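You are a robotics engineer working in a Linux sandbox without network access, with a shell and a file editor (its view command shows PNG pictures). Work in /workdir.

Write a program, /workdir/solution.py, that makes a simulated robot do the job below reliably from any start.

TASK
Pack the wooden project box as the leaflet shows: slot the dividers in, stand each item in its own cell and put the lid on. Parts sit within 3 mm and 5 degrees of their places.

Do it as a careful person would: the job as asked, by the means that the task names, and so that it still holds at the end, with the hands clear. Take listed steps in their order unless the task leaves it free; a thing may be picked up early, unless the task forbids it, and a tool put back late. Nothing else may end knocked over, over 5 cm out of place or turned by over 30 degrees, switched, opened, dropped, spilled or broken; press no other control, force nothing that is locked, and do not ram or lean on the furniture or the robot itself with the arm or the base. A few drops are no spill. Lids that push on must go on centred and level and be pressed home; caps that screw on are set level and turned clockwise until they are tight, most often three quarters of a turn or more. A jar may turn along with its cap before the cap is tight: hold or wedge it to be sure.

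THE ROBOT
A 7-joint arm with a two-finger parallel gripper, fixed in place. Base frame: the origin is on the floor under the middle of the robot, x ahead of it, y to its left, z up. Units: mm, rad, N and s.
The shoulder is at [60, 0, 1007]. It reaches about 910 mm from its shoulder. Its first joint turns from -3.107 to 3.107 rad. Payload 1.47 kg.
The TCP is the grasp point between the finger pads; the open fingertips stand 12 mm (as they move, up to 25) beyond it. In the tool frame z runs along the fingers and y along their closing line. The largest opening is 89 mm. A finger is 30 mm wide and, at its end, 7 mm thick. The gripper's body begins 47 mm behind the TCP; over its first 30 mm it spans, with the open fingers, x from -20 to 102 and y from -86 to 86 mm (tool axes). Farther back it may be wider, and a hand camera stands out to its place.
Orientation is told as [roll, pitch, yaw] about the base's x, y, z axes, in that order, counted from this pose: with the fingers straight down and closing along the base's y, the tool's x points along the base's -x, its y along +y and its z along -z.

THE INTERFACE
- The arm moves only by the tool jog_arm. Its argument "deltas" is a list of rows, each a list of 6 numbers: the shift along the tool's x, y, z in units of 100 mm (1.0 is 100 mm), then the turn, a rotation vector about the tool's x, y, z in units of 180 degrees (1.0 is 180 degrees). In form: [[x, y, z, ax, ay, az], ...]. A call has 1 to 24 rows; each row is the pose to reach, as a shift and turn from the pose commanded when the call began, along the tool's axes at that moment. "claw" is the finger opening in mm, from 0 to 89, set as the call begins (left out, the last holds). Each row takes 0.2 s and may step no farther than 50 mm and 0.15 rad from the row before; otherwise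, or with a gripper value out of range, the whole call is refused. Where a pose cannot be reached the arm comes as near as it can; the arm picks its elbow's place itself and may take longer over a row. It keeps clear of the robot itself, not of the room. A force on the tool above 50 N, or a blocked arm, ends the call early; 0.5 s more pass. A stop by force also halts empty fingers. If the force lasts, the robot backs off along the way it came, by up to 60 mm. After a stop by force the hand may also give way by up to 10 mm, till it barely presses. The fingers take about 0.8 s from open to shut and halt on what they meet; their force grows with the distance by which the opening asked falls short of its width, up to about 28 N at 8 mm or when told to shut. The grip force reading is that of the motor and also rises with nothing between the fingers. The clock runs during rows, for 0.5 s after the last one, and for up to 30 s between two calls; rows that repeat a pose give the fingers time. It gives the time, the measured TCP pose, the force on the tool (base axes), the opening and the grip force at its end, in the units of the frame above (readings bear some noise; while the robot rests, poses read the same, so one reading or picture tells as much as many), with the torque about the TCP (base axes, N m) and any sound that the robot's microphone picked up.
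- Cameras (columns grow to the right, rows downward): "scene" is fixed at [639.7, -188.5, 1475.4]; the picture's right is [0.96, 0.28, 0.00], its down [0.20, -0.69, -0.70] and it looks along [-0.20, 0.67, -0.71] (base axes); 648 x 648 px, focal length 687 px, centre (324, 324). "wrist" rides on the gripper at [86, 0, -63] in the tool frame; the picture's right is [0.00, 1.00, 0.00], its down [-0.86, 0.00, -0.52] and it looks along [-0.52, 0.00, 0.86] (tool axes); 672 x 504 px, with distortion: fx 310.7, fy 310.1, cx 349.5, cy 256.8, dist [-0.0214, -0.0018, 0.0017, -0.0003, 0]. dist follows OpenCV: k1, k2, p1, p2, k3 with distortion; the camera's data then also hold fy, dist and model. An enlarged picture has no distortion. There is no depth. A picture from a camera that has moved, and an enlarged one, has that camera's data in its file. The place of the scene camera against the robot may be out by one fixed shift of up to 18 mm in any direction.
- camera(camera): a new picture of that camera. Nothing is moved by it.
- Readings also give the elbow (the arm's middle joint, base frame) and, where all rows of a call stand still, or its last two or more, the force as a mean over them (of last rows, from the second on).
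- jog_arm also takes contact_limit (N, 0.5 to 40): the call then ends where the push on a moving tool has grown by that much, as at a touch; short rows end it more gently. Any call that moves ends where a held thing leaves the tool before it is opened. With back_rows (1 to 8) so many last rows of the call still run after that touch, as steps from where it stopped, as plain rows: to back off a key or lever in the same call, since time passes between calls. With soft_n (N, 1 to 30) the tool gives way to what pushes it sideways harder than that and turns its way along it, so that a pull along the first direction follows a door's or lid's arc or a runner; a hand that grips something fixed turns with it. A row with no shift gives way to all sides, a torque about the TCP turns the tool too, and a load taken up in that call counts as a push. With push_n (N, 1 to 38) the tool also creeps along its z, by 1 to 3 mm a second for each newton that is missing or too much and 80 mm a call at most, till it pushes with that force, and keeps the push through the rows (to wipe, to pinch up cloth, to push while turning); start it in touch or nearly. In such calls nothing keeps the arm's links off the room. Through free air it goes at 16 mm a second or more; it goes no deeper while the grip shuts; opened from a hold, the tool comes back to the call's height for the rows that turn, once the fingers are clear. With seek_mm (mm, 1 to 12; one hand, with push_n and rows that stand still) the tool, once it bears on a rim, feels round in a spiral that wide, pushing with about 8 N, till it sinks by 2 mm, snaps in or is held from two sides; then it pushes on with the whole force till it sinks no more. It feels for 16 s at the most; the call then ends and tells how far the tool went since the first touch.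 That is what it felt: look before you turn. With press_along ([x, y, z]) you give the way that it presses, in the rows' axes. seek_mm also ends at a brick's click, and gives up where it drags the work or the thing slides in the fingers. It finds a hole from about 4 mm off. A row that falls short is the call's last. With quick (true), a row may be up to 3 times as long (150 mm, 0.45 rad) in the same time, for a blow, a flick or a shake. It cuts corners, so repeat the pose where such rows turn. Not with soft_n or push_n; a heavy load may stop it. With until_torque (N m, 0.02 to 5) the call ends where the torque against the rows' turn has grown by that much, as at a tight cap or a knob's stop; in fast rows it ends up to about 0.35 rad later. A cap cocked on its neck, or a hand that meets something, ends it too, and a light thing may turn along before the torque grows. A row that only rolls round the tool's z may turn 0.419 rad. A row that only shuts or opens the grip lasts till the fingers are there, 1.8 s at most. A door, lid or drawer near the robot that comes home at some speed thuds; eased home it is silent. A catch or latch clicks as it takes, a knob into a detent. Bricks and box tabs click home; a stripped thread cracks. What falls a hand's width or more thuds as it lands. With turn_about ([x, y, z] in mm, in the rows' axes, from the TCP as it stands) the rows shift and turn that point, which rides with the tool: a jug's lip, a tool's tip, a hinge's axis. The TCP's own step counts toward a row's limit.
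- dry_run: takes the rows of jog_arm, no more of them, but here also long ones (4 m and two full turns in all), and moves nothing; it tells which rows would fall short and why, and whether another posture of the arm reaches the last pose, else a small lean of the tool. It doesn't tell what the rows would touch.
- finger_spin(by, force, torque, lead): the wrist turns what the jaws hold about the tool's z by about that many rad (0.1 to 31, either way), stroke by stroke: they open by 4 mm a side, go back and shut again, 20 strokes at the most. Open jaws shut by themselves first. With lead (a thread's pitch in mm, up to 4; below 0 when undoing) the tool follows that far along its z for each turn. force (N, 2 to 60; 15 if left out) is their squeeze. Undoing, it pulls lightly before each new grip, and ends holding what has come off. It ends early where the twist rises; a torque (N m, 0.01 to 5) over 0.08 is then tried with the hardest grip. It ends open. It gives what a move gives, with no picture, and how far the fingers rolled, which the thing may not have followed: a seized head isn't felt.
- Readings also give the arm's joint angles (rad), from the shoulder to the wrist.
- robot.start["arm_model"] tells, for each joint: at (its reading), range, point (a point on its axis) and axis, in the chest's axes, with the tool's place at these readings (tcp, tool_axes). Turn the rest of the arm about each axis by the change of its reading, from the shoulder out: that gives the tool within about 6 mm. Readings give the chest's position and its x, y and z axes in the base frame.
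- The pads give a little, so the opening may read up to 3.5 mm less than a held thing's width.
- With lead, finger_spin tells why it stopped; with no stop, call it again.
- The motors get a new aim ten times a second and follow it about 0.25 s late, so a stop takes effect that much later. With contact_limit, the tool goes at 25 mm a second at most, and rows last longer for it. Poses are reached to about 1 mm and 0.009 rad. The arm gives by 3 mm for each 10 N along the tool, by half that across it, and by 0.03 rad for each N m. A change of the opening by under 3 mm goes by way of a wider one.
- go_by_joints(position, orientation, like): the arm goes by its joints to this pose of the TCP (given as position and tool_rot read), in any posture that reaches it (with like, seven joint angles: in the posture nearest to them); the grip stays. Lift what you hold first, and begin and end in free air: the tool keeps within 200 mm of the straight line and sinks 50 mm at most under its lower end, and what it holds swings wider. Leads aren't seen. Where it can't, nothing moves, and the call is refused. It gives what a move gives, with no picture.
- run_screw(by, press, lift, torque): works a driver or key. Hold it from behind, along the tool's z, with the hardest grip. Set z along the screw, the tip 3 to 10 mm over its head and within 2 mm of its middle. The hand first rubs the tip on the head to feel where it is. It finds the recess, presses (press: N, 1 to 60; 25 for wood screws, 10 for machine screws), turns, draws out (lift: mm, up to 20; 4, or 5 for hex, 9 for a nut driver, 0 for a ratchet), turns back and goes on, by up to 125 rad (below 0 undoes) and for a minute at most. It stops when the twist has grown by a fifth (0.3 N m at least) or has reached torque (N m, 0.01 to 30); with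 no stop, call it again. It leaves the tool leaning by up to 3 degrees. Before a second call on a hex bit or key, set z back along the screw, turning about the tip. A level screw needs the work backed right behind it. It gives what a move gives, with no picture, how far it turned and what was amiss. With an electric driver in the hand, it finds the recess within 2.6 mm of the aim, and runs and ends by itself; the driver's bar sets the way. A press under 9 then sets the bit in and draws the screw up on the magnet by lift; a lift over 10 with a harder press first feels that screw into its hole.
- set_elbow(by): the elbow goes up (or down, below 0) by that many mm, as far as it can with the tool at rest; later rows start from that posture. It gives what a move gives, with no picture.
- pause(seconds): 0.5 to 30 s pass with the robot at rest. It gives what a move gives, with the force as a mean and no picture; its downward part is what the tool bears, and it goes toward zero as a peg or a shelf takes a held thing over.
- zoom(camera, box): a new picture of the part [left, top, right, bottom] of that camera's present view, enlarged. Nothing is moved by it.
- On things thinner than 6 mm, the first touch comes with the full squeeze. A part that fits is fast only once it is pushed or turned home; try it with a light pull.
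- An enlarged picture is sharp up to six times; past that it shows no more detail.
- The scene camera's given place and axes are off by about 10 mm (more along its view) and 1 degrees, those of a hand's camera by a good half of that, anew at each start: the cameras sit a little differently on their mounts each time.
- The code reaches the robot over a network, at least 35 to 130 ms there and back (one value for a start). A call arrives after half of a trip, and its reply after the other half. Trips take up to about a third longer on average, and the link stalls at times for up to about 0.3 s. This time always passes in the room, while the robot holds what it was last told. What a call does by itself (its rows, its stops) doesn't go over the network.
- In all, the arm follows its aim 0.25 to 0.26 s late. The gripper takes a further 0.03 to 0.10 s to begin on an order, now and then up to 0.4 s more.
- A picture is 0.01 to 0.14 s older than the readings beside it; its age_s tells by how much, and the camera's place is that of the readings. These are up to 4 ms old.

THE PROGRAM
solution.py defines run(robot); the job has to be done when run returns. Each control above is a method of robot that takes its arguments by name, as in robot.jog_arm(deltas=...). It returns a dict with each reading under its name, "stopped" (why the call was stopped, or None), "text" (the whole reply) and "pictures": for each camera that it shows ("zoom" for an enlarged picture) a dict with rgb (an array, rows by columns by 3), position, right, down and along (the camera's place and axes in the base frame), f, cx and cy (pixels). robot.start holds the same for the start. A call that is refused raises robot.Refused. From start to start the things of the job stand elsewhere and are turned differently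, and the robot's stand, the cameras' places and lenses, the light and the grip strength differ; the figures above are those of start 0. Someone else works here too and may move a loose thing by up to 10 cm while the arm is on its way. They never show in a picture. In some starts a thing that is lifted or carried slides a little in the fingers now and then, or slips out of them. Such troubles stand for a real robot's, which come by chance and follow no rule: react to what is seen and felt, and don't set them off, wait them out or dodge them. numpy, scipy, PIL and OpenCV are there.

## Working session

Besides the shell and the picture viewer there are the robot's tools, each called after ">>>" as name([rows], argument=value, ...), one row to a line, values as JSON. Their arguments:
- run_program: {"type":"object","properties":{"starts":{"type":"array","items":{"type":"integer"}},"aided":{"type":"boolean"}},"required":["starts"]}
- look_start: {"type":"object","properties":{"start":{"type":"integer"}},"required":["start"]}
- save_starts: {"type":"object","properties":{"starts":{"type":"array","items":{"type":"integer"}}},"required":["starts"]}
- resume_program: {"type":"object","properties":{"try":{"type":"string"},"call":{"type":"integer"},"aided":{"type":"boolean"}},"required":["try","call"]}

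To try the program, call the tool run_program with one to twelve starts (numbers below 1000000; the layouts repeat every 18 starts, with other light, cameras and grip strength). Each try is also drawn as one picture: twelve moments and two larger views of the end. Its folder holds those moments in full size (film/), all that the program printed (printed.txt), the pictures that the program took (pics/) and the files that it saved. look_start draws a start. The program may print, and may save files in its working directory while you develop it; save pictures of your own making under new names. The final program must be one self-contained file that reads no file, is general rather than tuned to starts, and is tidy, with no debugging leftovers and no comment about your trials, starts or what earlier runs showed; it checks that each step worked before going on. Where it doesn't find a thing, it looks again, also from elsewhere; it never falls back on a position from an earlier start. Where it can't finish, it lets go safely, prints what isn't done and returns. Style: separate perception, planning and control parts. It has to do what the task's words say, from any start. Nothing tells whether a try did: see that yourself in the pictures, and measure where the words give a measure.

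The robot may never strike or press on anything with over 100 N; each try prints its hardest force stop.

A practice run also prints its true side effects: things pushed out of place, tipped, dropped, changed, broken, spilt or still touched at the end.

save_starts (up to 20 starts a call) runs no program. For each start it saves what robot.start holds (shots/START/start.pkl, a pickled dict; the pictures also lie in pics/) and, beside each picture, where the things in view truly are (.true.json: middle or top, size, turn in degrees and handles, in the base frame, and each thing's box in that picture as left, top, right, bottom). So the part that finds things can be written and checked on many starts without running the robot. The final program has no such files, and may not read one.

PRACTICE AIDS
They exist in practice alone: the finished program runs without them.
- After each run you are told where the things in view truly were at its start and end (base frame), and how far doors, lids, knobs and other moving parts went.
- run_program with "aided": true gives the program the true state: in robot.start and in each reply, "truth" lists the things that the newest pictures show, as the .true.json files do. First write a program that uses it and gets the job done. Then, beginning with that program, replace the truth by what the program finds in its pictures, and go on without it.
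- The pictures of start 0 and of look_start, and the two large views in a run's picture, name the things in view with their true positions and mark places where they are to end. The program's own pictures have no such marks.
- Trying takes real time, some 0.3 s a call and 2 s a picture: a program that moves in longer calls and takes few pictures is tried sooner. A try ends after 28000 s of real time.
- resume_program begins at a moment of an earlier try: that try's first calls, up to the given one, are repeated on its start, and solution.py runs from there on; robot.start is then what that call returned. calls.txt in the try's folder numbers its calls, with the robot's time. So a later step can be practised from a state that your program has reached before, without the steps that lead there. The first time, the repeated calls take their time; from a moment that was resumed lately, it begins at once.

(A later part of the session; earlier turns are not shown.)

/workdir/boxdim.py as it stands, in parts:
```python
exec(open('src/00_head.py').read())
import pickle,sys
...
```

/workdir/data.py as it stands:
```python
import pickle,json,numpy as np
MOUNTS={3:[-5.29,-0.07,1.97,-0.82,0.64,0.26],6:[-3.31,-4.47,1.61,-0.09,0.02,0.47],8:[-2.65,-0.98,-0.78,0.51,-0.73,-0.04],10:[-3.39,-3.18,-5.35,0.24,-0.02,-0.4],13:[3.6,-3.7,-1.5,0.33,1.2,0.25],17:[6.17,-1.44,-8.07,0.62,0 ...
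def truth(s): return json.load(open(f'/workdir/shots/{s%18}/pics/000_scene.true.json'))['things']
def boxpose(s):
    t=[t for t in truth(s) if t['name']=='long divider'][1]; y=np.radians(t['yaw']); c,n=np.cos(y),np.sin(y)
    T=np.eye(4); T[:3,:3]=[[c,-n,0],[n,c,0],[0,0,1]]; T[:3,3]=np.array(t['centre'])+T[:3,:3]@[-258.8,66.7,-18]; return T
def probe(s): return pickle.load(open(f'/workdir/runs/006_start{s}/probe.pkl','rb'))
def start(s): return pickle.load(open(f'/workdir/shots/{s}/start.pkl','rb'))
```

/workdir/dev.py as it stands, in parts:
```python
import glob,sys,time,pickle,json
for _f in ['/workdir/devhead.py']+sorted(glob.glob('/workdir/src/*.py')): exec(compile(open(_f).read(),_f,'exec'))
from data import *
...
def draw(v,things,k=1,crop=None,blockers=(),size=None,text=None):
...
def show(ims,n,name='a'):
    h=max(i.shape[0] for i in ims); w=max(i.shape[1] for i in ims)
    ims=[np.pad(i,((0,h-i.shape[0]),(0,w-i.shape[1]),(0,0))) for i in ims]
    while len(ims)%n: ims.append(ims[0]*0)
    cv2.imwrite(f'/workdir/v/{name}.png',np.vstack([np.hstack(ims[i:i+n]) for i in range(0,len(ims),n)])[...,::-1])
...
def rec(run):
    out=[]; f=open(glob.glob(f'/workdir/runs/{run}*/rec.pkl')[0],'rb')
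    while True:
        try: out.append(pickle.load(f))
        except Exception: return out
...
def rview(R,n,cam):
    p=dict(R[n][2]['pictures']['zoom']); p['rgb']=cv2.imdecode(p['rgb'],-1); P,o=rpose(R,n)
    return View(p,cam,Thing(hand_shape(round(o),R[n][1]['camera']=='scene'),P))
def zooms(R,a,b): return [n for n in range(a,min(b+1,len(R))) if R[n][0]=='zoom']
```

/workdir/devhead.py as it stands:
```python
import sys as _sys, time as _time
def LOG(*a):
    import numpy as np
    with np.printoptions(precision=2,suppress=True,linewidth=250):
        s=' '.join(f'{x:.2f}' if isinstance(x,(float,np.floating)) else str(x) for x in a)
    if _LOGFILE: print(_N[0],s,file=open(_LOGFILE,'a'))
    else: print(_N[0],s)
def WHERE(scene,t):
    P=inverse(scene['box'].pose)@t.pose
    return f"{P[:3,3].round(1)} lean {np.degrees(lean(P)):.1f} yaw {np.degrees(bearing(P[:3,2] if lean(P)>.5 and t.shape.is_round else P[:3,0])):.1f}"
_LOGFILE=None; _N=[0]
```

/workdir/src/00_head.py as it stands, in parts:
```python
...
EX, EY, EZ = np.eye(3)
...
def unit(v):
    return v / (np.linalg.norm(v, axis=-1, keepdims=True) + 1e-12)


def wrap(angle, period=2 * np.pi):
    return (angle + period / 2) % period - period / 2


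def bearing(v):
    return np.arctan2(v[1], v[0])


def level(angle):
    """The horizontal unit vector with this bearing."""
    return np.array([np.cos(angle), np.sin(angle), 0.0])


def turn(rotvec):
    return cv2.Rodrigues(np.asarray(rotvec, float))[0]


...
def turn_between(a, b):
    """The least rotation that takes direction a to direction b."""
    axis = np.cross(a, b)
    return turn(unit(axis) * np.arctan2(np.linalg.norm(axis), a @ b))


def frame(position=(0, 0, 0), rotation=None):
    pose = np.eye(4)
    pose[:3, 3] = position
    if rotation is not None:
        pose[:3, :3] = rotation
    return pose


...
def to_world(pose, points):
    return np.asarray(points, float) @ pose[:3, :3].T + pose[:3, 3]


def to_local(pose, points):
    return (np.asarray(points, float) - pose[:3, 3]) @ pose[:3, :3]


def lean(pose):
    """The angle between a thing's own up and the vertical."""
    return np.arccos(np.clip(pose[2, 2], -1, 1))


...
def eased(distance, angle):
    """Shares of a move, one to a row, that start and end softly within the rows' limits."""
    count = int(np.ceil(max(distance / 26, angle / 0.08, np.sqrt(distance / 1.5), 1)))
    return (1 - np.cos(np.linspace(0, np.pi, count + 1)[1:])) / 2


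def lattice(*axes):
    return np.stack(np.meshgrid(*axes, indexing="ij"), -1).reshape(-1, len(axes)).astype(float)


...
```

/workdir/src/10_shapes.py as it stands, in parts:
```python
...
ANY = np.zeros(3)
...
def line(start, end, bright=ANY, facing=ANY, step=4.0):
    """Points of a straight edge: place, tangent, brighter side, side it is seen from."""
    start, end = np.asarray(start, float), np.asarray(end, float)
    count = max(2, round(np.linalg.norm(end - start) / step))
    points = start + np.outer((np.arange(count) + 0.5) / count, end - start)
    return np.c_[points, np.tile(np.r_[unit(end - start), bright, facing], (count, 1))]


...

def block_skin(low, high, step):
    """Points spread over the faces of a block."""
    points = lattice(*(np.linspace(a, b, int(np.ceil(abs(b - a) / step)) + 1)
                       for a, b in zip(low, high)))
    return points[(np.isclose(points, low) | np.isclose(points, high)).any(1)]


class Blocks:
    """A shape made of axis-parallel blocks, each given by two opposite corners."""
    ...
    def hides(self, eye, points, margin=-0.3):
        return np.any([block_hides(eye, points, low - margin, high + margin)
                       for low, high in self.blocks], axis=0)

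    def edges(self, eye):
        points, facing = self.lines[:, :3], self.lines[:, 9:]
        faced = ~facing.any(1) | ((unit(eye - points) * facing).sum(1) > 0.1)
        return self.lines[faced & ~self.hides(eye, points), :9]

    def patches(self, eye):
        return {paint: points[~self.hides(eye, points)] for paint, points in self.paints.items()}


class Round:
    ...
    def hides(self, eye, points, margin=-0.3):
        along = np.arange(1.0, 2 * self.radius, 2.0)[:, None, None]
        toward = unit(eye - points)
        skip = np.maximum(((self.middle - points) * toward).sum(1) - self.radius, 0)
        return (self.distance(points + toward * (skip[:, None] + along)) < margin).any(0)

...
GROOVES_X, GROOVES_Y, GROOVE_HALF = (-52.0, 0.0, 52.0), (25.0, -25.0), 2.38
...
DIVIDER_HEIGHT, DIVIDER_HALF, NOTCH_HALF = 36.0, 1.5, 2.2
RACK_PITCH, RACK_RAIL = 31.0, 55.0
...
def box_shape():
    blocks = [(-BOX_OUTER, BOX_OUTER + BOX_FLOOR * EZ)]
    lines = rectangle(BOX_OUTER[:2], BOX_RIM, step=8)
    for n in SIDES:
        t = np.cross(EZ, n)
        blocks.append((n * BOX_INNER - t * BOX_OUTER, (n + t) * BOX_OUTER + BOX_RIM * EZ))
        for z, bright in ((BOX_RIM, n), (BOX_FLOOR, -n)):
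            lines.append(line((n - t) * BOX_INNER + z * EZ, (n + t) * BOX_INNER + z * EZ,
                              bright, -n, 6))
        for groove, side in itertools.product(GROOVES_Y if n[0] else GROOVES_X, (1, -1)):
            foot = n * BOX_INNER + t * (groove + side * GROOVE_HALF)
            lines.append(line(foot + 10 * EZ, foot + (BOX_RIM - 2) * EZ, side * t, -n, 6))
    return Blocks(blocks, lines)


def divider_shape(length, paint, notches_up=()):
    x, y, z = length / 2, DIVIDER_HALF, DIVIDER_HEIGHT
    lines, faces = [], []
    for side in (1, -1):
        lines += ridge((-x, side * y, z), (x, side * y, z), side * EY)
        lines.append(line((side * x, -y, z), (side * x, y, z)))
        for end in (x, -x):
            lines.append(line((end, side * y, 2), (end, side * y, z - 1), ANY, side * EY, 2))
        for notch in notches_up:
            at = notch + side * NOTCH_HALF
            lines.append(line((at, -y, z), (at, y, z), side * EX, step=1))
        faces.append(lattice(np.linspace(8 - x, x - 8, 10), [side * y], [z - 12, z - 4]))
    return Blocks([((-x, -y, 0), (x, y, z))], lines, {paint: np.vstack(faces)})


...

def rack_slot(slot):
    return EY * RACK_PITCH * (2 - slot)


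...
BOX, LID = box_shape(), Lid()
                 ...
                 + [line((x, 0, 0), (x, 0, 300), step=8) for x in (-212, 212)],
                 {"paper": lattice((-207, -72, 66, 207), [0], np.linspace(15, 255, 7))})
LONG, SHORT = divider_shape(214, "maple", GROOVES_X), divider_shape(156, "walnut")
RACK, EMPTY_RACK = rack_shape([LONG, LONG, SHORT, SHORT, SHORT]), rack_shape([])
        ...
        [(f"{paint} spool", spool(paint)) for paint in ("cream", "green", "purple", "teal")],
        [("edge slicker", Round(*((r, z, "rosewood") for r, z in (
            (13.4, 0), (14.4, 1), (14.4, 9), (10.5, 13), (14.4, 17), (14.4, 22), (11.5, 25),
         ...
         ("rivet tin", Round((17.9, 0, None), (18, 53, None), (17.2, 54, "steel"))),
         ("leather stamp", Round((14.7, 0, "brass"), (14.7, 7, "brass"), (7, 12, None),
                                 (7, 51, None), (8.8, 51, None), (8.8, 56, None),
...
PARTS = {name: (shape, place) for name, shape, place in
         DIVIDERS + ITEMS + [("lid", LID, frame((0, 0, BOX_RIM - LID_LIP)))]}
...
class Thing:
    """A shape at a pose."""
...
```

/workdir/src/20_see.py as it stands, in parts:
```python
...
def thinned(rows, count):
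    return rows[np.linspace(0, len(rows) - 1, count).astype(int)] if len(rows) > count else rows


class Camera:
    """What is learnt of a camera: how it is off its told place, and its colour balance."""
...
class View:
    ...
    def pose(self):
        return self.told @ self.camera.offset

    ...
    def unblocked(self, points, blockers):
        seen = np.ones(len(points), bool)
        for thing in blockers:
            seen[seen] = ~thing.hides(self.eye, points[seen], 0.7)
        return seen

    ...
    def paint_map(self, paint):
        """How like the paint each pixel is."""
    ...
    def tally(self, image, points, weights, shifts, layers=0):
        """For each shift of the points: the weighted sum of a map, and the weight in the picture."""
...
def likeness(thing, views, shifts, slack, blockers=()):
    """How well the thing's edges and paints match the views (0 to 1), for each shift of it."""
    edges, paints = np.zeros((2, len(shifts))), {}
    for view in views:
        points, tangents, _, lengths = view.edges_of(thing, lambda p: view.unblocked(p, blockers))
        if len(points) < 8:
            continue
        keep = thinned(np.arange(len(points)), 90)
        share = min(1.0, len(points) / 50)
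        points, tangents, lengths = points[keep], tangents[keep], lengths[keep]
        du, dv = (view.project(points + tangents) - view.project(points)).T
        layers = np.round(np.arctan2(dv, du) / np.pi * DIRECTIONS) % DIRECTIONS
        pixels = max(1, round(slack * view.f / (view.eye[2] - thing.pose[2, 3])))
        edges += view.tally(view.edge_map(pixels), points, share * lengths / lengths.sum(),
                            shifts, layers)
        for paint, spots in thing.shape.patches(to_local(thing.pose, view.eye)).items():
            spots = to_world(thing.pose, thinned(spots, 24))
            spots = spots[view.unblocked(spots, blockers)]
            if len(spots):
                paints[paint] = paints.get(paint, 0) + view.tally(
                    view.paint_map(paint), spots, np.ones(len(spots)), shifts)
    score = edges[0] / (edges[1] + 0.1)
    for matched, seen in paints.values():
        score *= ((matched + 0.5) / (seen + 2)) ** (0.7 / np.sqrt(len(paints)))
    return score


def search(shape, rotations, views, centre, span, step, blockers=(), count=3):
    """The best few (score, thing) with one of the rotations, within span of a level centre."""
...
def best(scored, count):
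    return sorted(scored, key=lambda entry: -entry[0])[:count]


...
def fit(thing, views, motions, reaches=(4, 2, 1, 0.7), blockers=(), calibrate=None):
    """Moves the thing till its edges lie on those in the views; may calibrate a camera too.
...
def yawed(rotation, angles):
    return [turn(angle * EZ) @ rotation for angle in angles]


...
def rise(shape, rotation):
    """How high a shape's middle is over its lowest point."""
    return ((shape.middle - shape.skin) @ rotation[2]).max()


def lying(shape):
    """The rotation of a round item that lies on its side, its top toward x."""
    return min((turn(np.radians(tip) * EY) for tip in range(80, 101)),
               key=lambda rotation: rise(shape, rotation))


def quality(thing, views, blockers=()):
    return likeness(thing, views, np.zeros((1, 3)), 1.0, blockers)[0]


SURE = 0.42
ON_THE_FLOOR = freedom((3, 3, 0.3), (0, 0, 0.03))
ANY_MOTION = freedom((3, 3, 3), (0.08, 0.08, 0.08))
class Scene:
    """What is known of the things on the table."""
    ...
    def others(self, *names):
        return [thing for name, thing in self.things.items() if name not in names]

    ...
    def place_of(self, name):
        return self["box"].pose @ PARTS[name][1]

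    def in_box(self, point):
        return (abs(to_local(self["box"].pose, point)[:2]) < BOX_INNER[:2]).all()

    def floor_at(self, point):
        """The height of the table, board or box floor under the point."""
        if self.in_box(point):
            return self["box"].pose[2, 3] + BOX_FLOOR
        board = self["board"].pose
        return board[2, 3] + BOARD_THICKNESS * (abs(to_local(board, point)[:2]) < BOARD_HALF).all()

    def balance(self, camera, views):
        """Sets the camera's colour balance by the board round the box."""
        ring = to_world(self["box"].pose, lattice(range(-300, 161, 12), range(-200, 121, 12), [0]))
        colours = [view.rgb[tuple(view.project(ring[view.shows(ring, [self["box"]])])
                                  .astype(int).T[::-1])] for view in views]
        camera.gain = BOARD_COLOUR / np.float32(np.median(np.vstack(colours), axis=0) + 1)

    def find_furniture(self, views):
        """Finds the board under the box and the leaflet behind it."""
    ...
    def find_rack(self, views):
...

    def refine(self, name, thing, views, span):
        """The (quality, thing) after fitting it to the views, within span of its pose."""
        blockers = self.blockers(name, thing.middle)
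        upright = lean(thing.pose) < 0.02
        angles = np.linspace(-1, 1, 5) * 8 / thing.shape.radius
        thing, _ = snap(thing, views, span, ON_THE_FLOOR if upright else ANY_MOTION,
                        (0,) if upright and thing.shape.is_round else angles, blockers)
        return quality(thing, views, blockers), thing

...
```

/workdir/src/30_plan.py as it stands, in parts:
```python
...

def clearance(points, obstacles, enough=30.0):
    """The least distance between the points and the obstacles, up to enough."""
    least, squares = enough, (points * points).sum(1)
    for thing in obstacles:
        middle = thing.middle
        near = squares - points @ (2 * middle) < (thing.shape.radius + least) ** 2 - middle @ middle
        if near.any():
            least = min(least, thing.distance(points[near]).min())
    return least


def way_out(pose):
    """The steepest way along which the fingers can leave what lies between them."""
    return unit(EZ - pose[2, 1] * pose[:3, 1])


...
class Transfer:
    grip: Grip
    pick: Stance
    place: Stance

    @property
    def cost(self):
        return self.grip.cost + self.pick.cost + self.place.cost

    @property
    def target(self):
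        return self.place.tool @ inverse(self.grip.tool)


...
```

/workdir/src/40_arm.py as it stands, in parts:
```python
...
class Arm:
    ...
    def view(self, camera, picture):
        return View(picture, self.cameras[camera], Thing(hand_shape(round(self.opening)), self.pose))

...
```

```bash
cd /workdir && cp -r src src_v1 && python3 - <<'EOF'
import re
def sub(f,a,b):
    s=open(f).read(); assert s.count(a)==1,(f,a,s.count(a)); open(f,'w').write(s.replace(a,b))
sub('src/00_head.py','''    count = int(np.ceil(max(distance / 26, angle / 0.08, np.sqrt(distance / 1.5), 1)))
    return (1 - np.cos(np.linspace(0, np.pi, count + 1)[1:])) / 2
''','''    full_rows = max(distance / 42, angle / 0.14, 0.01)
    rows = np.arange(np.ceil(full_rows + 4 if full_rows > 4 else 4 * np.sqrt(full_rows))) + 0.5
    speeds = np.minimum(np.minimum(rows, rows[::-1]), 4)
    return np.cumsum(speeds) / speeds.sum()
''')
f='src/10_shapes.py'
sub(f,'''def block_skin(''','''def patch(points, facing):
    """Painted points: place, side they are seen from."""
    return np.c_[points, np.tile(facing, (len(points), 1))]


def block_skin(''')
sub(f,'''    def edges(self, eye):
        points, facing = self.lines[:, :3], self.lines[:, 9:]
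        faced = ~facing.any(1) | ((unit(eye - points) * facing).sum(1) > 0.1)
        return self.lines[faced & ~self.hides(eye, points), :9]

    def patches(self, eye):
        return {paint: points[~self.hides(eye, points)] for paint, points in self.paints.items()}
''','''    def shown(self, eye, rows):
        points, facing = rows[:, :3], rows[:, -3:]
        faced = ~facing.any(1) | ((unit(eye - points) * facing).sum(1) > 0)
        return rows[faced & ~self.hides(eye, points)]

    def edges(self, eye):
        return self.shown(eye, self.lines)[:, :9]

    def patches(self, eye):
        return {paint: self.shown(eye, rows)[:, :3] for paint, rows in self.paints.items()}
''')
EOF
grep -n "facing\|ridge" src/*.py; cat > k.py <<'EOF'
from dev import *
R=rec('007_start8')
import collections
print(collections.Counter(k for r in R for k in r[2].keys() if 'times' not in k))
print({r[2].get('stopped') and r[2]['stopped'][17:] for r in R})
cam=Camera(5,.01); cam.error=np.array([-2.54,-0.35,-1.74,.0065,-.0079,0])
V=[rview(R,n,cam) for n in (38,48,49,64,104,102,197,262,417)]
show([draw(v,[],.6) for v in V],3)
EOF
python3 k.py
```

```text
src/10_shapes.py:11:def line(start, end, bright=ANY, facing=ANY, step=4.0):
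src/10_shapes.py:16:    return np.c_[points, np.tile(np.r_[unit(end - start), bright, facing], (count, 1))]
src/10_shapes.py:26:def ridge(start, end, outward, step=6.0):
src/10_shapes.py:31:def patch(points, facing):
src/10_shapes.py:33:    return np.c_[points, np.tile(facing, (len(points), 1))]
src/10_shapes.py:69:        points, facing = rows[:, :3], rows[:, -3:]
src/10_shapes.py:70:        faced = ~facing.any(1) | ((unit(eye - points) * facing).sum(1) > 0)
src/10_shapes.py:180:        lines += ridge((-x, side * y, z), (x, side * y, z), side * EY)
src/10_shapes.py:218:            lines += ridge((n - t) * outer + top, (n + t) * outer + top, n)
src/10_shapes.py:219:            lines += ridge((n - t) * inner + top, (n + t) * inner + top, -n)
src/30_plan.py:51:        """How far the camera's side is turned from facing outward."""
src/30_plan.py:143:        """The change of heading between two poses that keeps the camera from facing the robot."""
Counter({'stopped': 433, 'text': 433, 'pictures': 433, 'time_s': 340, 'position': 340, 'tool_rot': 340, 'force': 340, 'torque': 340, 'opening': 340, 'grasp_force': 340, 'joint angles': 340, 'elbow': 340, 'chest position': 340, 'chest axes': 340, "joints allow a turn about the tool's z of": 336, 'mean force': 54, 'stopped in row 6': 7, 'stopped in row 7': 4, 'arm_model': 1, 'stopped in row 1': 1, 'stopped in row 24': 1, 'stopped in row 23': 1, 'stopped in row 5': 1, 'stopped in row 4': 1})
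{None, " the force on the tool changed by as much as was asked; the commanded pose now lies on the row's line, as far along as the tool got", ": the force on the tool changed by as much as was asked; the commanded pose now lies on the row's line, as far along as the tool got"}
```

View /workdir/v/a.png

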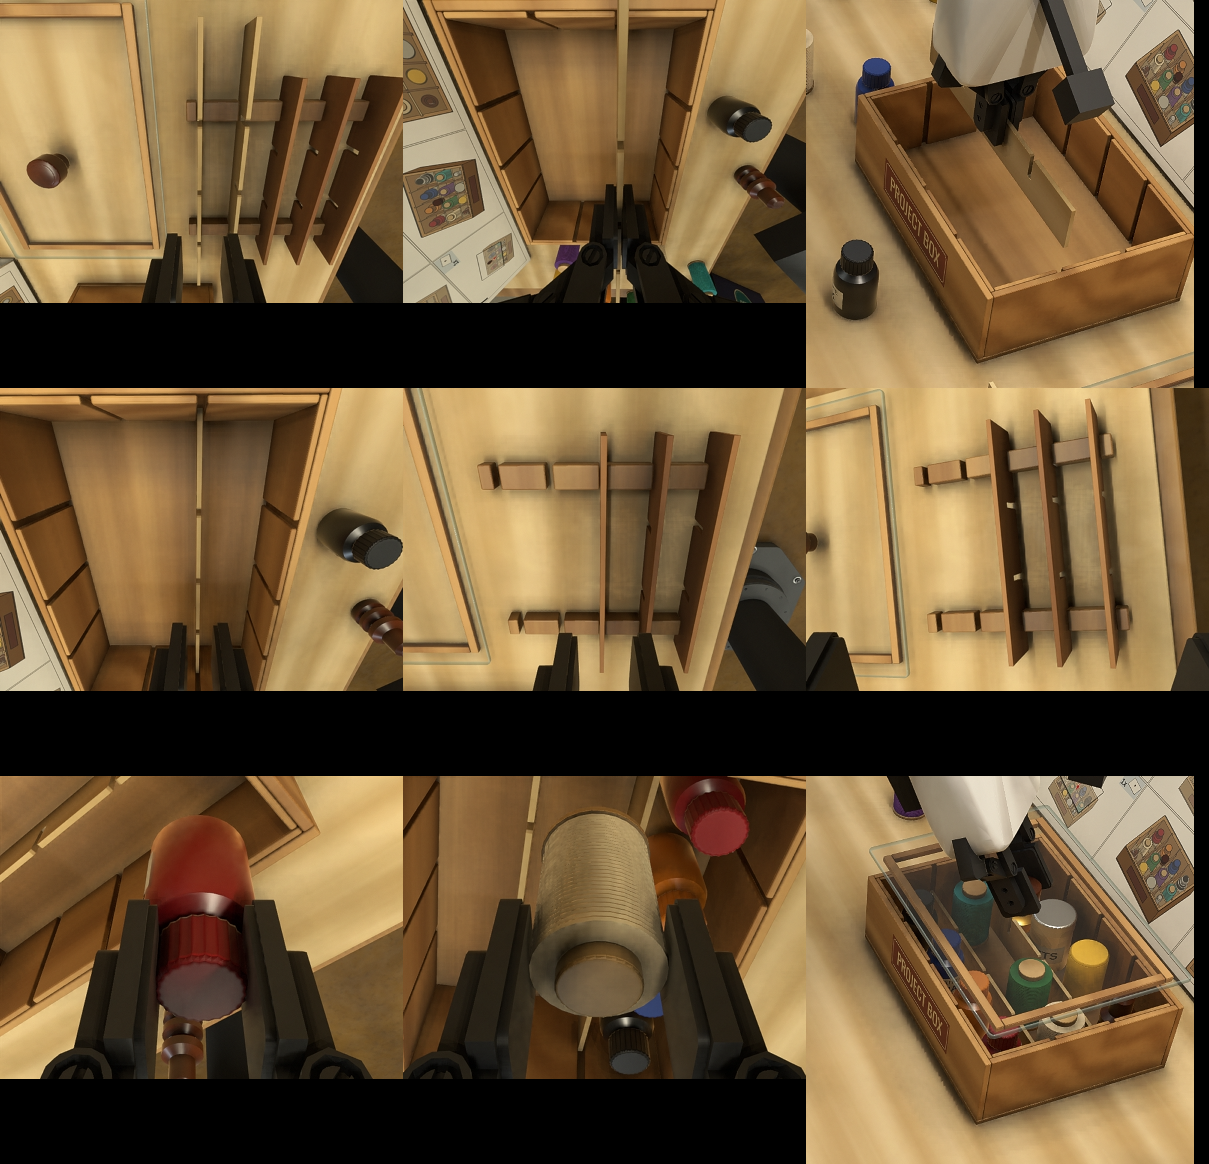

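```bash
cd /workdir && cat > ed.py <<'EOF'
def sub(f,a,b):
    f='/workdir/src/'+{'h':'00_head','s':'10_shapes','v':'20_see','p':'30_plan','a':'40_arm','j':'50_job'}[f]+'.py'
    s=open(f).read(); assert s.count(a)==1,(f,a,s.count(a)); open(f,'w').write(s.replace(a,b))
def span(f,a,z,b):
    f='/workdir/src/'+{'h':'00_head','s':'10_shapes','v':'20_see','p':'30_plan','a':'40_arm','j':'50_job'}[f]+'.py'
    s=open(f).read(); assert s.count(a)==1,(f,a,s.count(a)); i=s.index(a); j=s.index(z,i+1) if z else len(s); open(f,'w').write(s[:i]+b+s[j:])
EOF
python3 - <<'EOF'
from ed import *
span('s','def ridge(','def patch(','''def beside(outward):
    """The side from which an upright face is seen at more than a grazing angle."""
    return outward - 0.12 * EZ


def ridge(start, end, outward, step=6.0):
    """A top edge. Where the side under it shows, the top is the brighter of the two."""
    return [line(start, end, -outward, beside(outward), step),
            line(start, end, ANY, -beside(outward), step)]


''')
sub('s','''                              bright, -n, 6))''','''                              bright, beside(-n), 6))''')
sub('s','''side * t, -n, 6))''','''side * t, beside(-n), 6))''')
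span('s','def divider_shape(','def rack_slot(','''def divider_shape(length, paint, notches, mouth):
    """A divider whose notches open at the height of mouth."""
    x, y, z = length / 2, DIVIDER_HALF, DIVIDER_HEIGHT
    lines, faces = [], []
    for side in (1, -1):
        face, facing = side * y, beside(side * EY)
        lines += ridge((-x, face, z), (x, face, z), side * EY)
        lines.append(line((-x, face, 0), (x, face, 0), ANY, side * EY - 0.6 * EZ, 6))
        lines.append(line((side * x, -y, z), (side * x, y, z)))
        lines += [line((end, face, 2), (end, face, z - 1), ANY, facing, 2) for end in (x, -x)]
        for at in np.add(notches, side * NOTCH_HALF):
            lines.append(line((at, face, z / 2), (at, face, mouth), ANY, side * EY - EZ, 3))
            if mouth:
                lines.append(line((at, -y, z), (at, y, z), side * EX, step=1))
        faces.append(patch(lattice(np.linspace(8 - x, x - 8, 10), [face], [z - 12, z - 4]), facing))
    return Blocks([((-x, -y, 0), (x, y, z))], lines, {paint: np.vstack(faces)})


def rack_shape(dividers):
    """The rack with its dividers, which stand side by side from the back to the front."""
    reach = RACK_PITCH * 2.5
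    blocks = [((x - 6, -reach, 0), (x + 6, reach, 12)) for x in (RACK_RAIL, -RACK_RAIL)]
    lines, paints = [], {}
    for slot, shape in enumerate(dividers):
        shift = np.r_[rack_slot(slot), np.zeros(9)]
        blocks.append(shape.blocks[0] + shift[:3])
        lines.append(shape.lines + shift)
        for paint, rows in shape.paints.items():
            paints[paint] = np.vstack([paints.get(paint, np.zeros((0, 6))), rows + shift[:6]])
    return Blocks(blocks, lines, paints)


''')
sub('s','''{"paper": lattice((-207, -72, 66, 207), [0], np.linspace(15, 255, 7))})''','''{"paper": patch(lattice((-207, -72, 66, 207), [0], np.linspace(15, 255, 7)), ANY)})''')
sub('s','''LONG, SHORT = divider_shape(214, "maple", GROOVES_X), divider_shape(156, "walnut")''','''LONG = divider_shape(214, "maple", GROOVES_X, DIVIDER_HEIGHT)
SHORT = divider_shape(156, "walnut", GROOVES_Y, 0)''')
sub('v','''            spots = spots[view.unblocked(spots, blockers)]
            if len(spots):
                paints[paint] = paints.get(paint, 0) + view.tally(
                    view.paint_map(paint), spots, np.ones(len(spots)), shifts)
''','''            if len(spots):
                paints[paint] = paints.get(paint, 0) + view.tally(
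                    view.paint_map(paint), spots, view.unblocked(spots, blockers), shifts)
''')
span('v','    def refine(self',None,'''    def rested(self, thing):
        """The thing in its nearest way of resting on the floor under it."""
        shape, rotation = thing.shape, thing.pose[:3, :3]
        ups = [EZ, -EZ, EY, -EY]
        if shape.is_round:
            tip = lying(shape)[2]
            ups = [EZ, -EZ, abs(tip[0]) * level(bearing(rotation[2])) + tip[2] * EZ]
        rotation = turn_between(rotation @ max(ups, key=lambda up: up @ rotation[2]), EZ) @ rotation
        middle = thing.middle
        floor = self.place_of("lid")[2, 3] if shape is LID and self.in_box(middle) else self.floor_at(middle)
        middle[2] = floor + rise(shape, rotation)
        return Thing(shape, frame(middle - rotation @ shape.middle, rotation))

    def overlap(self, name, thing):
        """How deep the thing would reach into the other things."""
        return -clearance(thinned(thing.skin, 200), self.others(name, "leaflet"), 0)

    def refine(self, name, thing, views, span):
        """The (quality, thing) after fitting it to the views, within span of its pose."""
        blockers = self.blockers(name, thing.middle)
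        angles = np.linspace(-1, 1, 5) * 8 / thing.shape.radius
        _, thing = search(thing.shape, yawed(thing.pose[:3, :3], (0,) if thing.stands else angles),
                          views, thing.middle, span, 1.5, blockers)[0]
        loose, _ = fit(thing, views, ANY_MOTION, (2.5, 2, 2, 1.2, 0.8), blockers)
        resting, _ = fit(self.rested(thing), views, ON_THE_FLOOR, (2.5, 2, 1.2, 0.8), blockers)
        tries = [(quality(resting, views, blockers), self.rested(resting)),
                 (0.85 * quality(loose, views, blockers), loose)]
        LOG("      refine", name, [(round(float(q), 2), WHERE(self, t)) for q, t in tries])  #D
        return best([(score * (self.overlap(name, thing) < 4), thing) for score, thing in tries], 1)[0]

    def find(self, name, views):
        """Searches the views for a part; tells whether it is there."""
        found = [(0, None)]
        for guesses in self.guesses(name, views):
            guesses = [guess for guess in best(guesses, 12) if self.overlap(name, guess[1]) < 8]
            found = best(found + [self.refine(name, thing, views, 3) for _, thing in guesses[:4]], 1)
            if found[0][0] > 1.15 * SURE:
                break
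        score, thing = found[0]
        LOG("find", name, score, thing and WHERE(self, thing))  #D
        if score > 0.85 * SURE:
            self.things[name] = thing
        return score > 0.85 * SURE

    def misplacement(self, name):
        """The distance and the angle of a part from its place."""
        thing, place = self[name], self.place_of(name)
        skew = 0 if thing.shape.is_round else wrap(bearing(thing.pose[:, 0]) - bearing(place[:, 0]), np.pi)
        return (np.linalg.norm(thing.middle - to_world(place, thing.shape.middle)),
                np.hypot(skew, lean(thing.pose)))

    def packed(self, name):
        return name in self.things and np.less(self.misplacement(name), (2.0, np.radians(3.5))).all()

''')
sub('s','''    @property
    def skin(self):
        return to_world''','''    @property
    def stands(self):
        return self.shape.is_round and lean(self.pose) < 0.02

    @property
    def skin(self):
        return to_world''')
s=open('src/30_plan.py').read(); i=s.index('def clearance('); j=s.index('def way_out(')
cl=s[i:j]; open('src/30_plan.py','w').write(s[:i]+s[j:])
t=open('src/10_shapes.py').read(); open('src/10_shapes.py','w').write(t.rstrip('\n')+'\n\n\n'+cl.rstrip('\n')+'\n\n')
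EOF
cat > k.py <<'EOF'
from dev import *
R=rec('007_start8')
cam=Camera(5,.01); cam.error=np.array([-2.54,-0.35,-1.74,.0065,-.0079,0])
W=Scene(); W.things['box']=Thing(BOX,frame([621.98,261.26,749.84],turn(np.radians(134.95-180)*EZ)))
wide=[rview(R,n,cam) for n in zooms(R,3,12)]; W.balance(cam,wide); W.find_furniture(wide); W.find_rack(wide)
t=time.time()
_L=LOG; LOG=lambda *a: 'refine' in a[0] or _L(*a)
for n in PARTS:
    if n not in W.things: W.find(n,wide)
print(time.time()-t); LOG=_L
for n,c in [('long divider 1',(32,36)),('long divider 1',(38,)),('short divider 1',(98,102)),('short divider 1',(104,)),('short divider 3',(166,)),('red bottle',(189,)),('cream spool',(254,)),('leather stamp',(380,)),('edge slicker',(326,)),('lid',(405,))]:
    c=zooms(R,min(c),max(c))
    q,t=W.refine(n,W[n],[rview(R,k,cam) for k in c],12)
EOF
python3 k.py
```

```text
0       refine red bottle [(0.6, '[-439.9 -185.2   -9. ] lean 0.0 yaw 45.1'), (0.52, '[-439.9 -185.5   -8.7] lean 1.1 yaw 45.0')]
0       refine red bottle [(0.6, '[-439.8 -185.2   -9. ] lean 0.0 yaw 45.1'), (0.51, '[-439.5 -185.4   -8.2] lean 1.3 yaw 45.0')]
0       refine red bottle [(0.26, '[ -56.6 -204.     0. ] lean 0.0 yaw 45.1'), (0.26, '[ -55.4 -204.2   -5.2] lean 1.4 yaw 45.1')]
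0       refine red bottle [(0.26, '[ -56.  -203.9    0. ] lean 0.0 yaw 45.1'), (0.25, '[ -57.7 -204.3    0. ] lean 6.4 yaw 45.2')]
0 find red bottle 0.60 [-439.9 -185.2   -9. ] lean 0.0 yaw 45.1
0       refine orange bottle [(0.68, '[-358.7    0.7    0. ] lean 0.0 yaw 45.1'), (0.59, '[-358.8    0.7    0.4] lean 0.5 yaw 45.1')]
0       refine orange bottle [(0.68, '[-358.7    0.8    0. ] lean 0.0 yaw 45.1'), (0.58, '[-359.1    0.8    0.2] lean 0.6 yaw 45.1')]
0       refine orange bottle [(0.25, '[-291.5   80.1    0. ] lean 0.0 yaw 45.0'), (0.23, '[-292.    79.6    0.4] lean 1.6 yaw 45.0')]
0       refine orange bottle [(0.18, '[-439.4 -184.9   -9. ] lean 0.0 yaw 45.1'), (0.13, '[-439.8 -185.    -8.5] lean 1.3 yaw 45.0')]
0 find orange bottle 0.68 [-358.7    0.8    0. ] lean 0.0 yaw 45.1
0       refine blue bottle [(0.6, '[-152.7  -49.2    0. ] lean 0.0 yaw 45.1'), (0.5, '[-152.5  -49.4   -1.2] lean 0.5 yaw 45.0')]
0       refine blue bottle [(0.32, '[  29.8 -143.4    0. ] lean 0.0 yaw 45.0'), (0.27, '[  30.4 -144.1   -1.2] lean 1.1 yaw 45.0')]
0       refine blue bottle [(0.24, '[-292.  -190.6    0. ] lean 0.0 yaw 45.0'), (0.2, '[-291.8 -191.     0.9] lean 1.9 yaw 45.0')]
0       refine blue bottle [(0.19, '[-444.1  -71.    -9. ] lean 0.0 yaw 45.0'), (0.17, '[-443.6  -70.9   -5.6] lean 3.7 yaw 45.1')]
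0 find blue bottle 0.60 [-152.7  -49.2    0. ] lean 0.0 yaw 45.1
0       refine black bottle [(0.67, '[  29.8 -143.4    0. ] lean 0.0 yaw 45.0'), (0.57, '[  30.4 -144.1   -1.2] lean 1.1 yaw 45.0')]
0       refine black bottle [(0.67, '[  29.9 -143.4    0. ] lean 0.0 yaw 45.0'), (0.57, '[  30.4 -144.1   -1.2] lean 1.1 yaw 45.1')]
0       refine black bottle [(0.26, '[-221.4 -256.3   -9. ] lean 0.0 yaw 45.1'), (0.25, '[-221.3 -253.9  -11.1] lean 6.6 yaw 44.8')]
0       refine black bottle [(0.22, '[-444.1  -71.    -9. ] lean 0.0 yaw 45.0'), (0.15, '[-443.5  -70.8   -5.6] lean 3.7 yaw 45.1')]
0 find black bottle 0.67 [  29.9 -143.4    0. ] lean 0.0 yaw 45.0
0       refine cream spool [(0.65, '[-219.7  -96.1    0. ] lean 0.0 yaw 45.0'), (0.56, '[-219.   -95.7   -0.4] lean 1.0 yaw 45.1')]
0       refine cream spool [(0.65, '[-219.7  -96.1    0. ] lean 0.0 yaw 45.0'), (0.56, '[-219.1  -95.7   -0.4] lean 1.0 yaw 45.1')]
0       refine cream spool [(0.65, '[-219.6  -96.1    0. ] lean 0.0 yaw 45.0'), (0.56, '[-219.1  -95.7   -0.6] lean 0.9 yaw 45.0')]
0       refine cream spool [(0.13, '[368.3 -82.5   0. ] lean 0.0 yaw 45.1'), (0.11, '[365.3 -80.9   0.7] lean 3.7 yaw 45.1')]
0 find cream spool 0.65 [-219.7  -96.1    0. ] lean 0.0 yaw 45.0
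0       refine green spool [(0.7, '[-444.6  -71.1   -9. ] lean 0.0 yaw 45.1'), (0.64, '[-445.4  -71.1   -4. ] lean 4.1 yaw 45.1')]
0       refine green spool [(0.7, '[-444.4  -71.2   -9. ] lean 0.0 yaw 45.1'), (0.64, '[-445.3  -71.    -3.8] lean 4.1 yaw 45.1')]
0       refine green spool [(0.34, '[-291.8 -191.5    0. ] lean 0.0 yaw 45.0'), (0.29, '[-292.2 -192.5    0.3] lean 1.6 yaw 45.0')]
0       refine green spool [(0.33, '[-291.8 -191.5    0. ] lean 0.0 yaw 45.0'), (0.29, '[-292.1 -192.7   -0.5] lean 1.5 yaw 45.0')]
0 find green spool 0.70 [-444.6  -71.1   -9. ] lean 0.0 yaw 45.1
0       refine purple spool [(0.69, '[-199.8   53.8    0. ] lean 0.0 yaw 45.0'), (0.6, '[-199.3   54.1   -0.5] lean 0.7 yaw 45.0')]
0       refine purple spool [(0.69, '[-199.8   53.7    0. ] lean 0.0 yaw 45.0'), (0.6, '[-199.4   54.1   -0.4] lean 0.7 yaw 45.0')]
0       refine purple spool [(0.69, '[-199.8   53.8    0. ] lean 0.0 yaw 45.0'), (0.6, '[-199.5   54.1   -0.4] lean 0.6 yaw 45.0')]
0       refine purple spool [(0.4, '[-202.4   55.7    0. ] lean 0.0 yaw 45.0'), (0.48, '[-200.7   54.9    1.9] lean 1.5 yaw 45.1')]
0 find purple spool 0.69 [-199.8   53.8    0. ] lean 0.0 yaw 45.0
0       refine teal spool [(0.7, '[-291.8 -191.5    0. ] lean 0.0 yaw 45.0'), (0.59, '[-292.2 -192.5    0.3] lean 1.6 yaw 45.0')]
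0       refine teal spool [(0.7, '[-291.8 -191.5    0. ] lean 0.0 yaw 45.0'), (0.59, '[-292.1 -192.7   -0.5] lean 1.5 yaw 45.0')]
0       refine teal spool [(0.25, '[-444.3  -71.1   -9. ] lean 0.0 yaw 45.1'), (0.11, '[-445.7  -70.6   -9.5] lean 1.5 yaw 45.0')]
0       refine teal spool [(0.25, '[-444.3  -71.1   -9. ] lean 0.0 yaw 45.1'), (0.21, '[-443.8  -70.6   -2.4] lean 3.4 yaw 45.0')]
0 find teal spool 0.70 [-291.8 -191.5    0. ] lean 0.0 yaw 45.0
0       refine edge slicker [(0.62, '[ -56.7 -201.4    0. ] lean 0.0 yaw 45.1'), (0.54, '[ -57.3 -202.3   -0.4] lean 1.6 yaw 45.0')]
0       refine edge slicker [(0.62, '[ -56.7 -201.4    0. ] lean 0.0 yaw 45.0'), (0.33, '[ -58.  -200.7   -8.5] lean 3.6 yaw 45.1')]
0       refine edge slicker [(0.61, '[ -56.5 -201.4    0. ] lean 0.0 yaw 45.0'), (0.35, '[ -53.  -202.7   -5.2] lean 1.4 yaw 45.1')]
0       refine edge slicker [(0.0, '[  29.6 -145.     0. ] lean 0.0 yaw 45.0'), (0.18, '[  27.8 -145.3    1.4] lean 2.5 yaw 45.1')]
0 find edge slicker 0.62 [ -56.7 -201.4    0. ] lean 0.0 yaw 45.1
0       refine beeswax stick [(0.76, '[-291.8   79.6    0. ] lean 0.0 yaw 45.0'), (0.65, '[-292.2   80.    -0.1] lean 0.9 yaw 45.0')]
0       refine beeswax stick [(0.1, '[-358.7    0.8    0. ] lean 0.0 yaw 45.0'), (0.14, '[-359.3    0.7   -2.8] lean 3.6 yaw 45.0')]
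0       refine beeswax stick [(0.09, '[-359.    1.    0.] lean 0.0 yaw 45.1'), (0.16, '[-362.2    2.5  -13.7] lean 4.7 yaw 45.1')]
0       refine beeswax stick [(0.17, '[-439.4   48.9   -9. ] lean 0.0 yaw 45.0'), (0.12, '[-443.4   49.3  -11.5] lean 4.9 yaw 45.2')]
0 find beeswax stick 0.76 [-291.8   79.6    0. ] lean 0.0 yaw 45.0
0       refine rivet tin [(0.69, '[-371.6 -205.3    0. ] lean 0.0 yaw 45.1'), (0.59, '[-371.4 -205.3    0.3] lean 0.2 yaw 45.1')]
0       refine rivet tin [(0.69, '[-371.6 -205.3    0. ] lean 0.0 yaw 45.1'), (0.59, '[-371.4 -205.3    0.2] lean 0.3 yaw 45.1')]
0       refine rivet tin [(0.69, '[-371.6 -205.3    0. ] lean 0.0 yaw 45.1'), (0.59, '[-371.5 -205.3    0. ] lean 0.3 yaw 45.1')]
0       refine rivet tin [(0.69, '[-371.6 -205.3    0. ] lean 0.0 yaw 45.1'), (0.59, '[-371.5 -205.3    0.1] lean 0.1 yaw 45.0')]
0 find rivet tin 0.69 [-371.6 -205.3    0. ] lean 0.0 yaw 45.1
0       refine leather stamp [(0.47, '[-438.6   48.7   -9. ] lean 0.0 yaw 45.1'), (0.4, '[-438.2   48.6   -8.4] lean 0.5 yaw 45.1')]
0       refine leather stamp [(0.47, '[-438.6   48.6   -9. ] lean 0.0 yaw 45.1'), (0.28, '[-438.9   48.7   -1.2] lean 0.8 yaw 45.0')]
0       refine leather stamp [(0.13, '[-238.4  354.1   -9. ] lean 0.0 yaw 45.1'), (0.1, '[-237.8  355.4  -11.3] lean 0.8 yaw 45.0')]
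0       refine leather stamp [(0.12, '[-238.8  350.9   -9. ] lean 0.0 yaw 45.1'), (0.11, '[-238.9  349.2   -2.1] lean 2.1 yaw 45.1')]
0       refine leather stamp [(0.12, '[-304.7  337.5    6.6] lean 97.0 yaw 0.6'), (0.09, '[-305.   340.6   16.1] lean 98.4 yaw -1.9')]
0       refine leather stamp [(0.12, '[-304.2  344.8    6.6] lean 97.0 yaw 0.1'), (0.09, '[-303.9  346.9    6.8] lean 98.5 yaw -1.6')]
0       refine leather stamp [(0.14, '[-457.7  325.1    6.6] lean 97.0 yaw 0.9'), (0.11, '[-457.5  325.     6.5] lean 96.1 yaw 0.5')]
0       refine leather stamp [(0.25, '[ 106.9 -237.3    6.6] lean 97.0 yaw -8.1'), (0.21, '[ 106.4 -237.9    4.7] lean 96.3 yaw -8.4')]
0 find leather stamp 0.47 [-438.6   48.6   -9. ] lean 0.0 yaw 45.1
0       refine lid [(0.61, '[274.9  50.4   0. ] lean 0.0 yaw 179.9'), (0.52, '[274.7  50.3   0.6] lean 0.5 yaw -179.9')]
0       refine lid [(0.15, '[ 207.6 -138.5    0. ] lean 0.0 yaw -179.8'), (0.14, '[ 209.2 -138.5    5.2] lean 2.2 yaw 179.9')]
0       refine lid [(0.08, '[ -56.7 -199.3    0. ] lean 0.0 yaw 178.2'), (0.07, '[ -56.  -199.4   -0.1] lean 0.6 yaw 177.8')]
0       refine lid [(0.06, '[ -57.9 -201.2    0. ] lean 0.0 yaw 177.6'), (0.1, '[ -60.5 -201.2   -9.3] lean 1.5 yaw 177.1')]
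0 find lid 0.61 [274.9  50.4   0. ] lean 0.0 yaw 179.9
40.39169478416443
0       refine long divider 1 [(0.64, '[259.6 -65.7   0. ] lean 0.0 yaw -0.1'), (0.56, '[260.1 -65.8  -2.4] lean 0.7 yaw -0.0')]
0       refine long divider 1 [(0.79, '[260.5 -65.7   0. ] lean 0.0 yaw -0.0'), (0.69, '[259.5 -65.8  -1.7] lean 0.6 yaw -0.0')]
0       refine short divider 1 [(0.82, '[ 260.1 -127.7    0. ] lean 0.0 yaw -0.1'), (0.7, '[ 260.2 -127.6   -1.9] lean 0.3 yaw -0.0')]
0       refine short divider 1 [(0.86, '[ 261.5 -127.4    0. ] lean 0.0 yaw 0.0'), (0.73, '[ 261.2 -127.3    0.2] lean 0.5 yaw 0.0')]
0       refine short divider 3 [(0.86, '[ 261.7 -189.5    0. ] lean 0.0 yaw -0.0'), (0.72, '[ 261.  -189.4   -0.8] lean 1.2 yaw -0.1')]
0       refine red bottle [(0.7, '[-440.1 -184.4   -9. ] lean 0.0 yaw 45.1'), (0.6, '[-440.2 -184.1   -8.5] lean 0.0 yaw 45.0')]
0       refine cream spool [(0.67, '[-219.8  -95.5    0. ] lean 0.0 yaw 45.0'), (0.57, '[-219.9  -95.3    0.7] lean 0.3 yaw 45.0')]
0       refine leather stamp [(0.67, '[-438.9   48.9   -9. ] lean 0.0 yaw 45.0'), (0.57, '[-438.9   48.7  -10.2] lean 0.8 yaw 45.0')]
0       refine edge slicker [(0.72, '[ -56.7 -200.7    0. ] lean 0.0 yaw 45.1'), (0.63, '[ -57.4 -202.4    2.8] lean 3.9 yaw 45.0')]
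0       refine lid [(0.65, '[274.9  50.1   0. ] lean 0.0 yaw 180.0'), (0.55, '[274.9  50.   -0.2] lean 0.3 yaw -180.0')]
```

```bash
cd /workdir && cat > k.py <<'EOF'
from dev import *
R=rec('007_start8')
cam=Camera(5,.01); cam.error=np.array([-2.54,-0.35,-1.74,.0065,-.0079,0])
W=Scene(); W.things['box']=Thing(BOX,frame([621.98,261.26,749.84],turn(np.radians(134.95-180)*EZ)))
wide=[rview(R,n,cam) for n in zooms(R,3,12)]; W.balance(cam,wide); W.find_furniture(wide); W.find_rack(wide)
for n,c in [('long divider 1',(30,36)),('short divider 1',(96,102))]:
    for k in zooms(R,min(c),max(c)):
        q,t=W.refine(n,W[n],[rview(R,k,cam)],12)
for t in truth(8)[:5]: print(t['name'],to_local(W['box'].pose,t['centre']))
EOF
python3 k.py
```

```text
0       refine long divider 1 [(0.8, '[259.  -65.6   0. ] lean 0.0 yaw -0.0'), (0.68, '[259.9 -65.4  -1.7] lean 0.2 yaw -0.0')]
0       refine long divider 1 [(0.6, '[259.5 -66.2   0. ] lean 0.0 yaw 0.0'), (0.51, '[260.1 -65.6  -1.7] lean 0.1 yaw 0.0')]
0       refine short divider 1 [(0.84, '[ 259.4 -127.6    0. ] lean 0.0 yaw -0.0'), (0.72, '[ 259.9 -127.1   -0.3] lean 1.0 yaw 0.0')]
0       refine short divider 1 [(0.77, '[ 260.1 -128.1    0. ] lean 0.0 yaw 0.0'), (0.66, '[ 260.2 -127.4   -1.3] lean 0.4 yaw 0.0')]
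long divider [260.5  -96.11  17.16]
long divider [259.76 -65.7   17.16]
short divider [ 260.58 -189.45   17.16]
short divider [ 260.55 -158.33   17.16]
short divider [ 260.52 -127.22   17.16]
```

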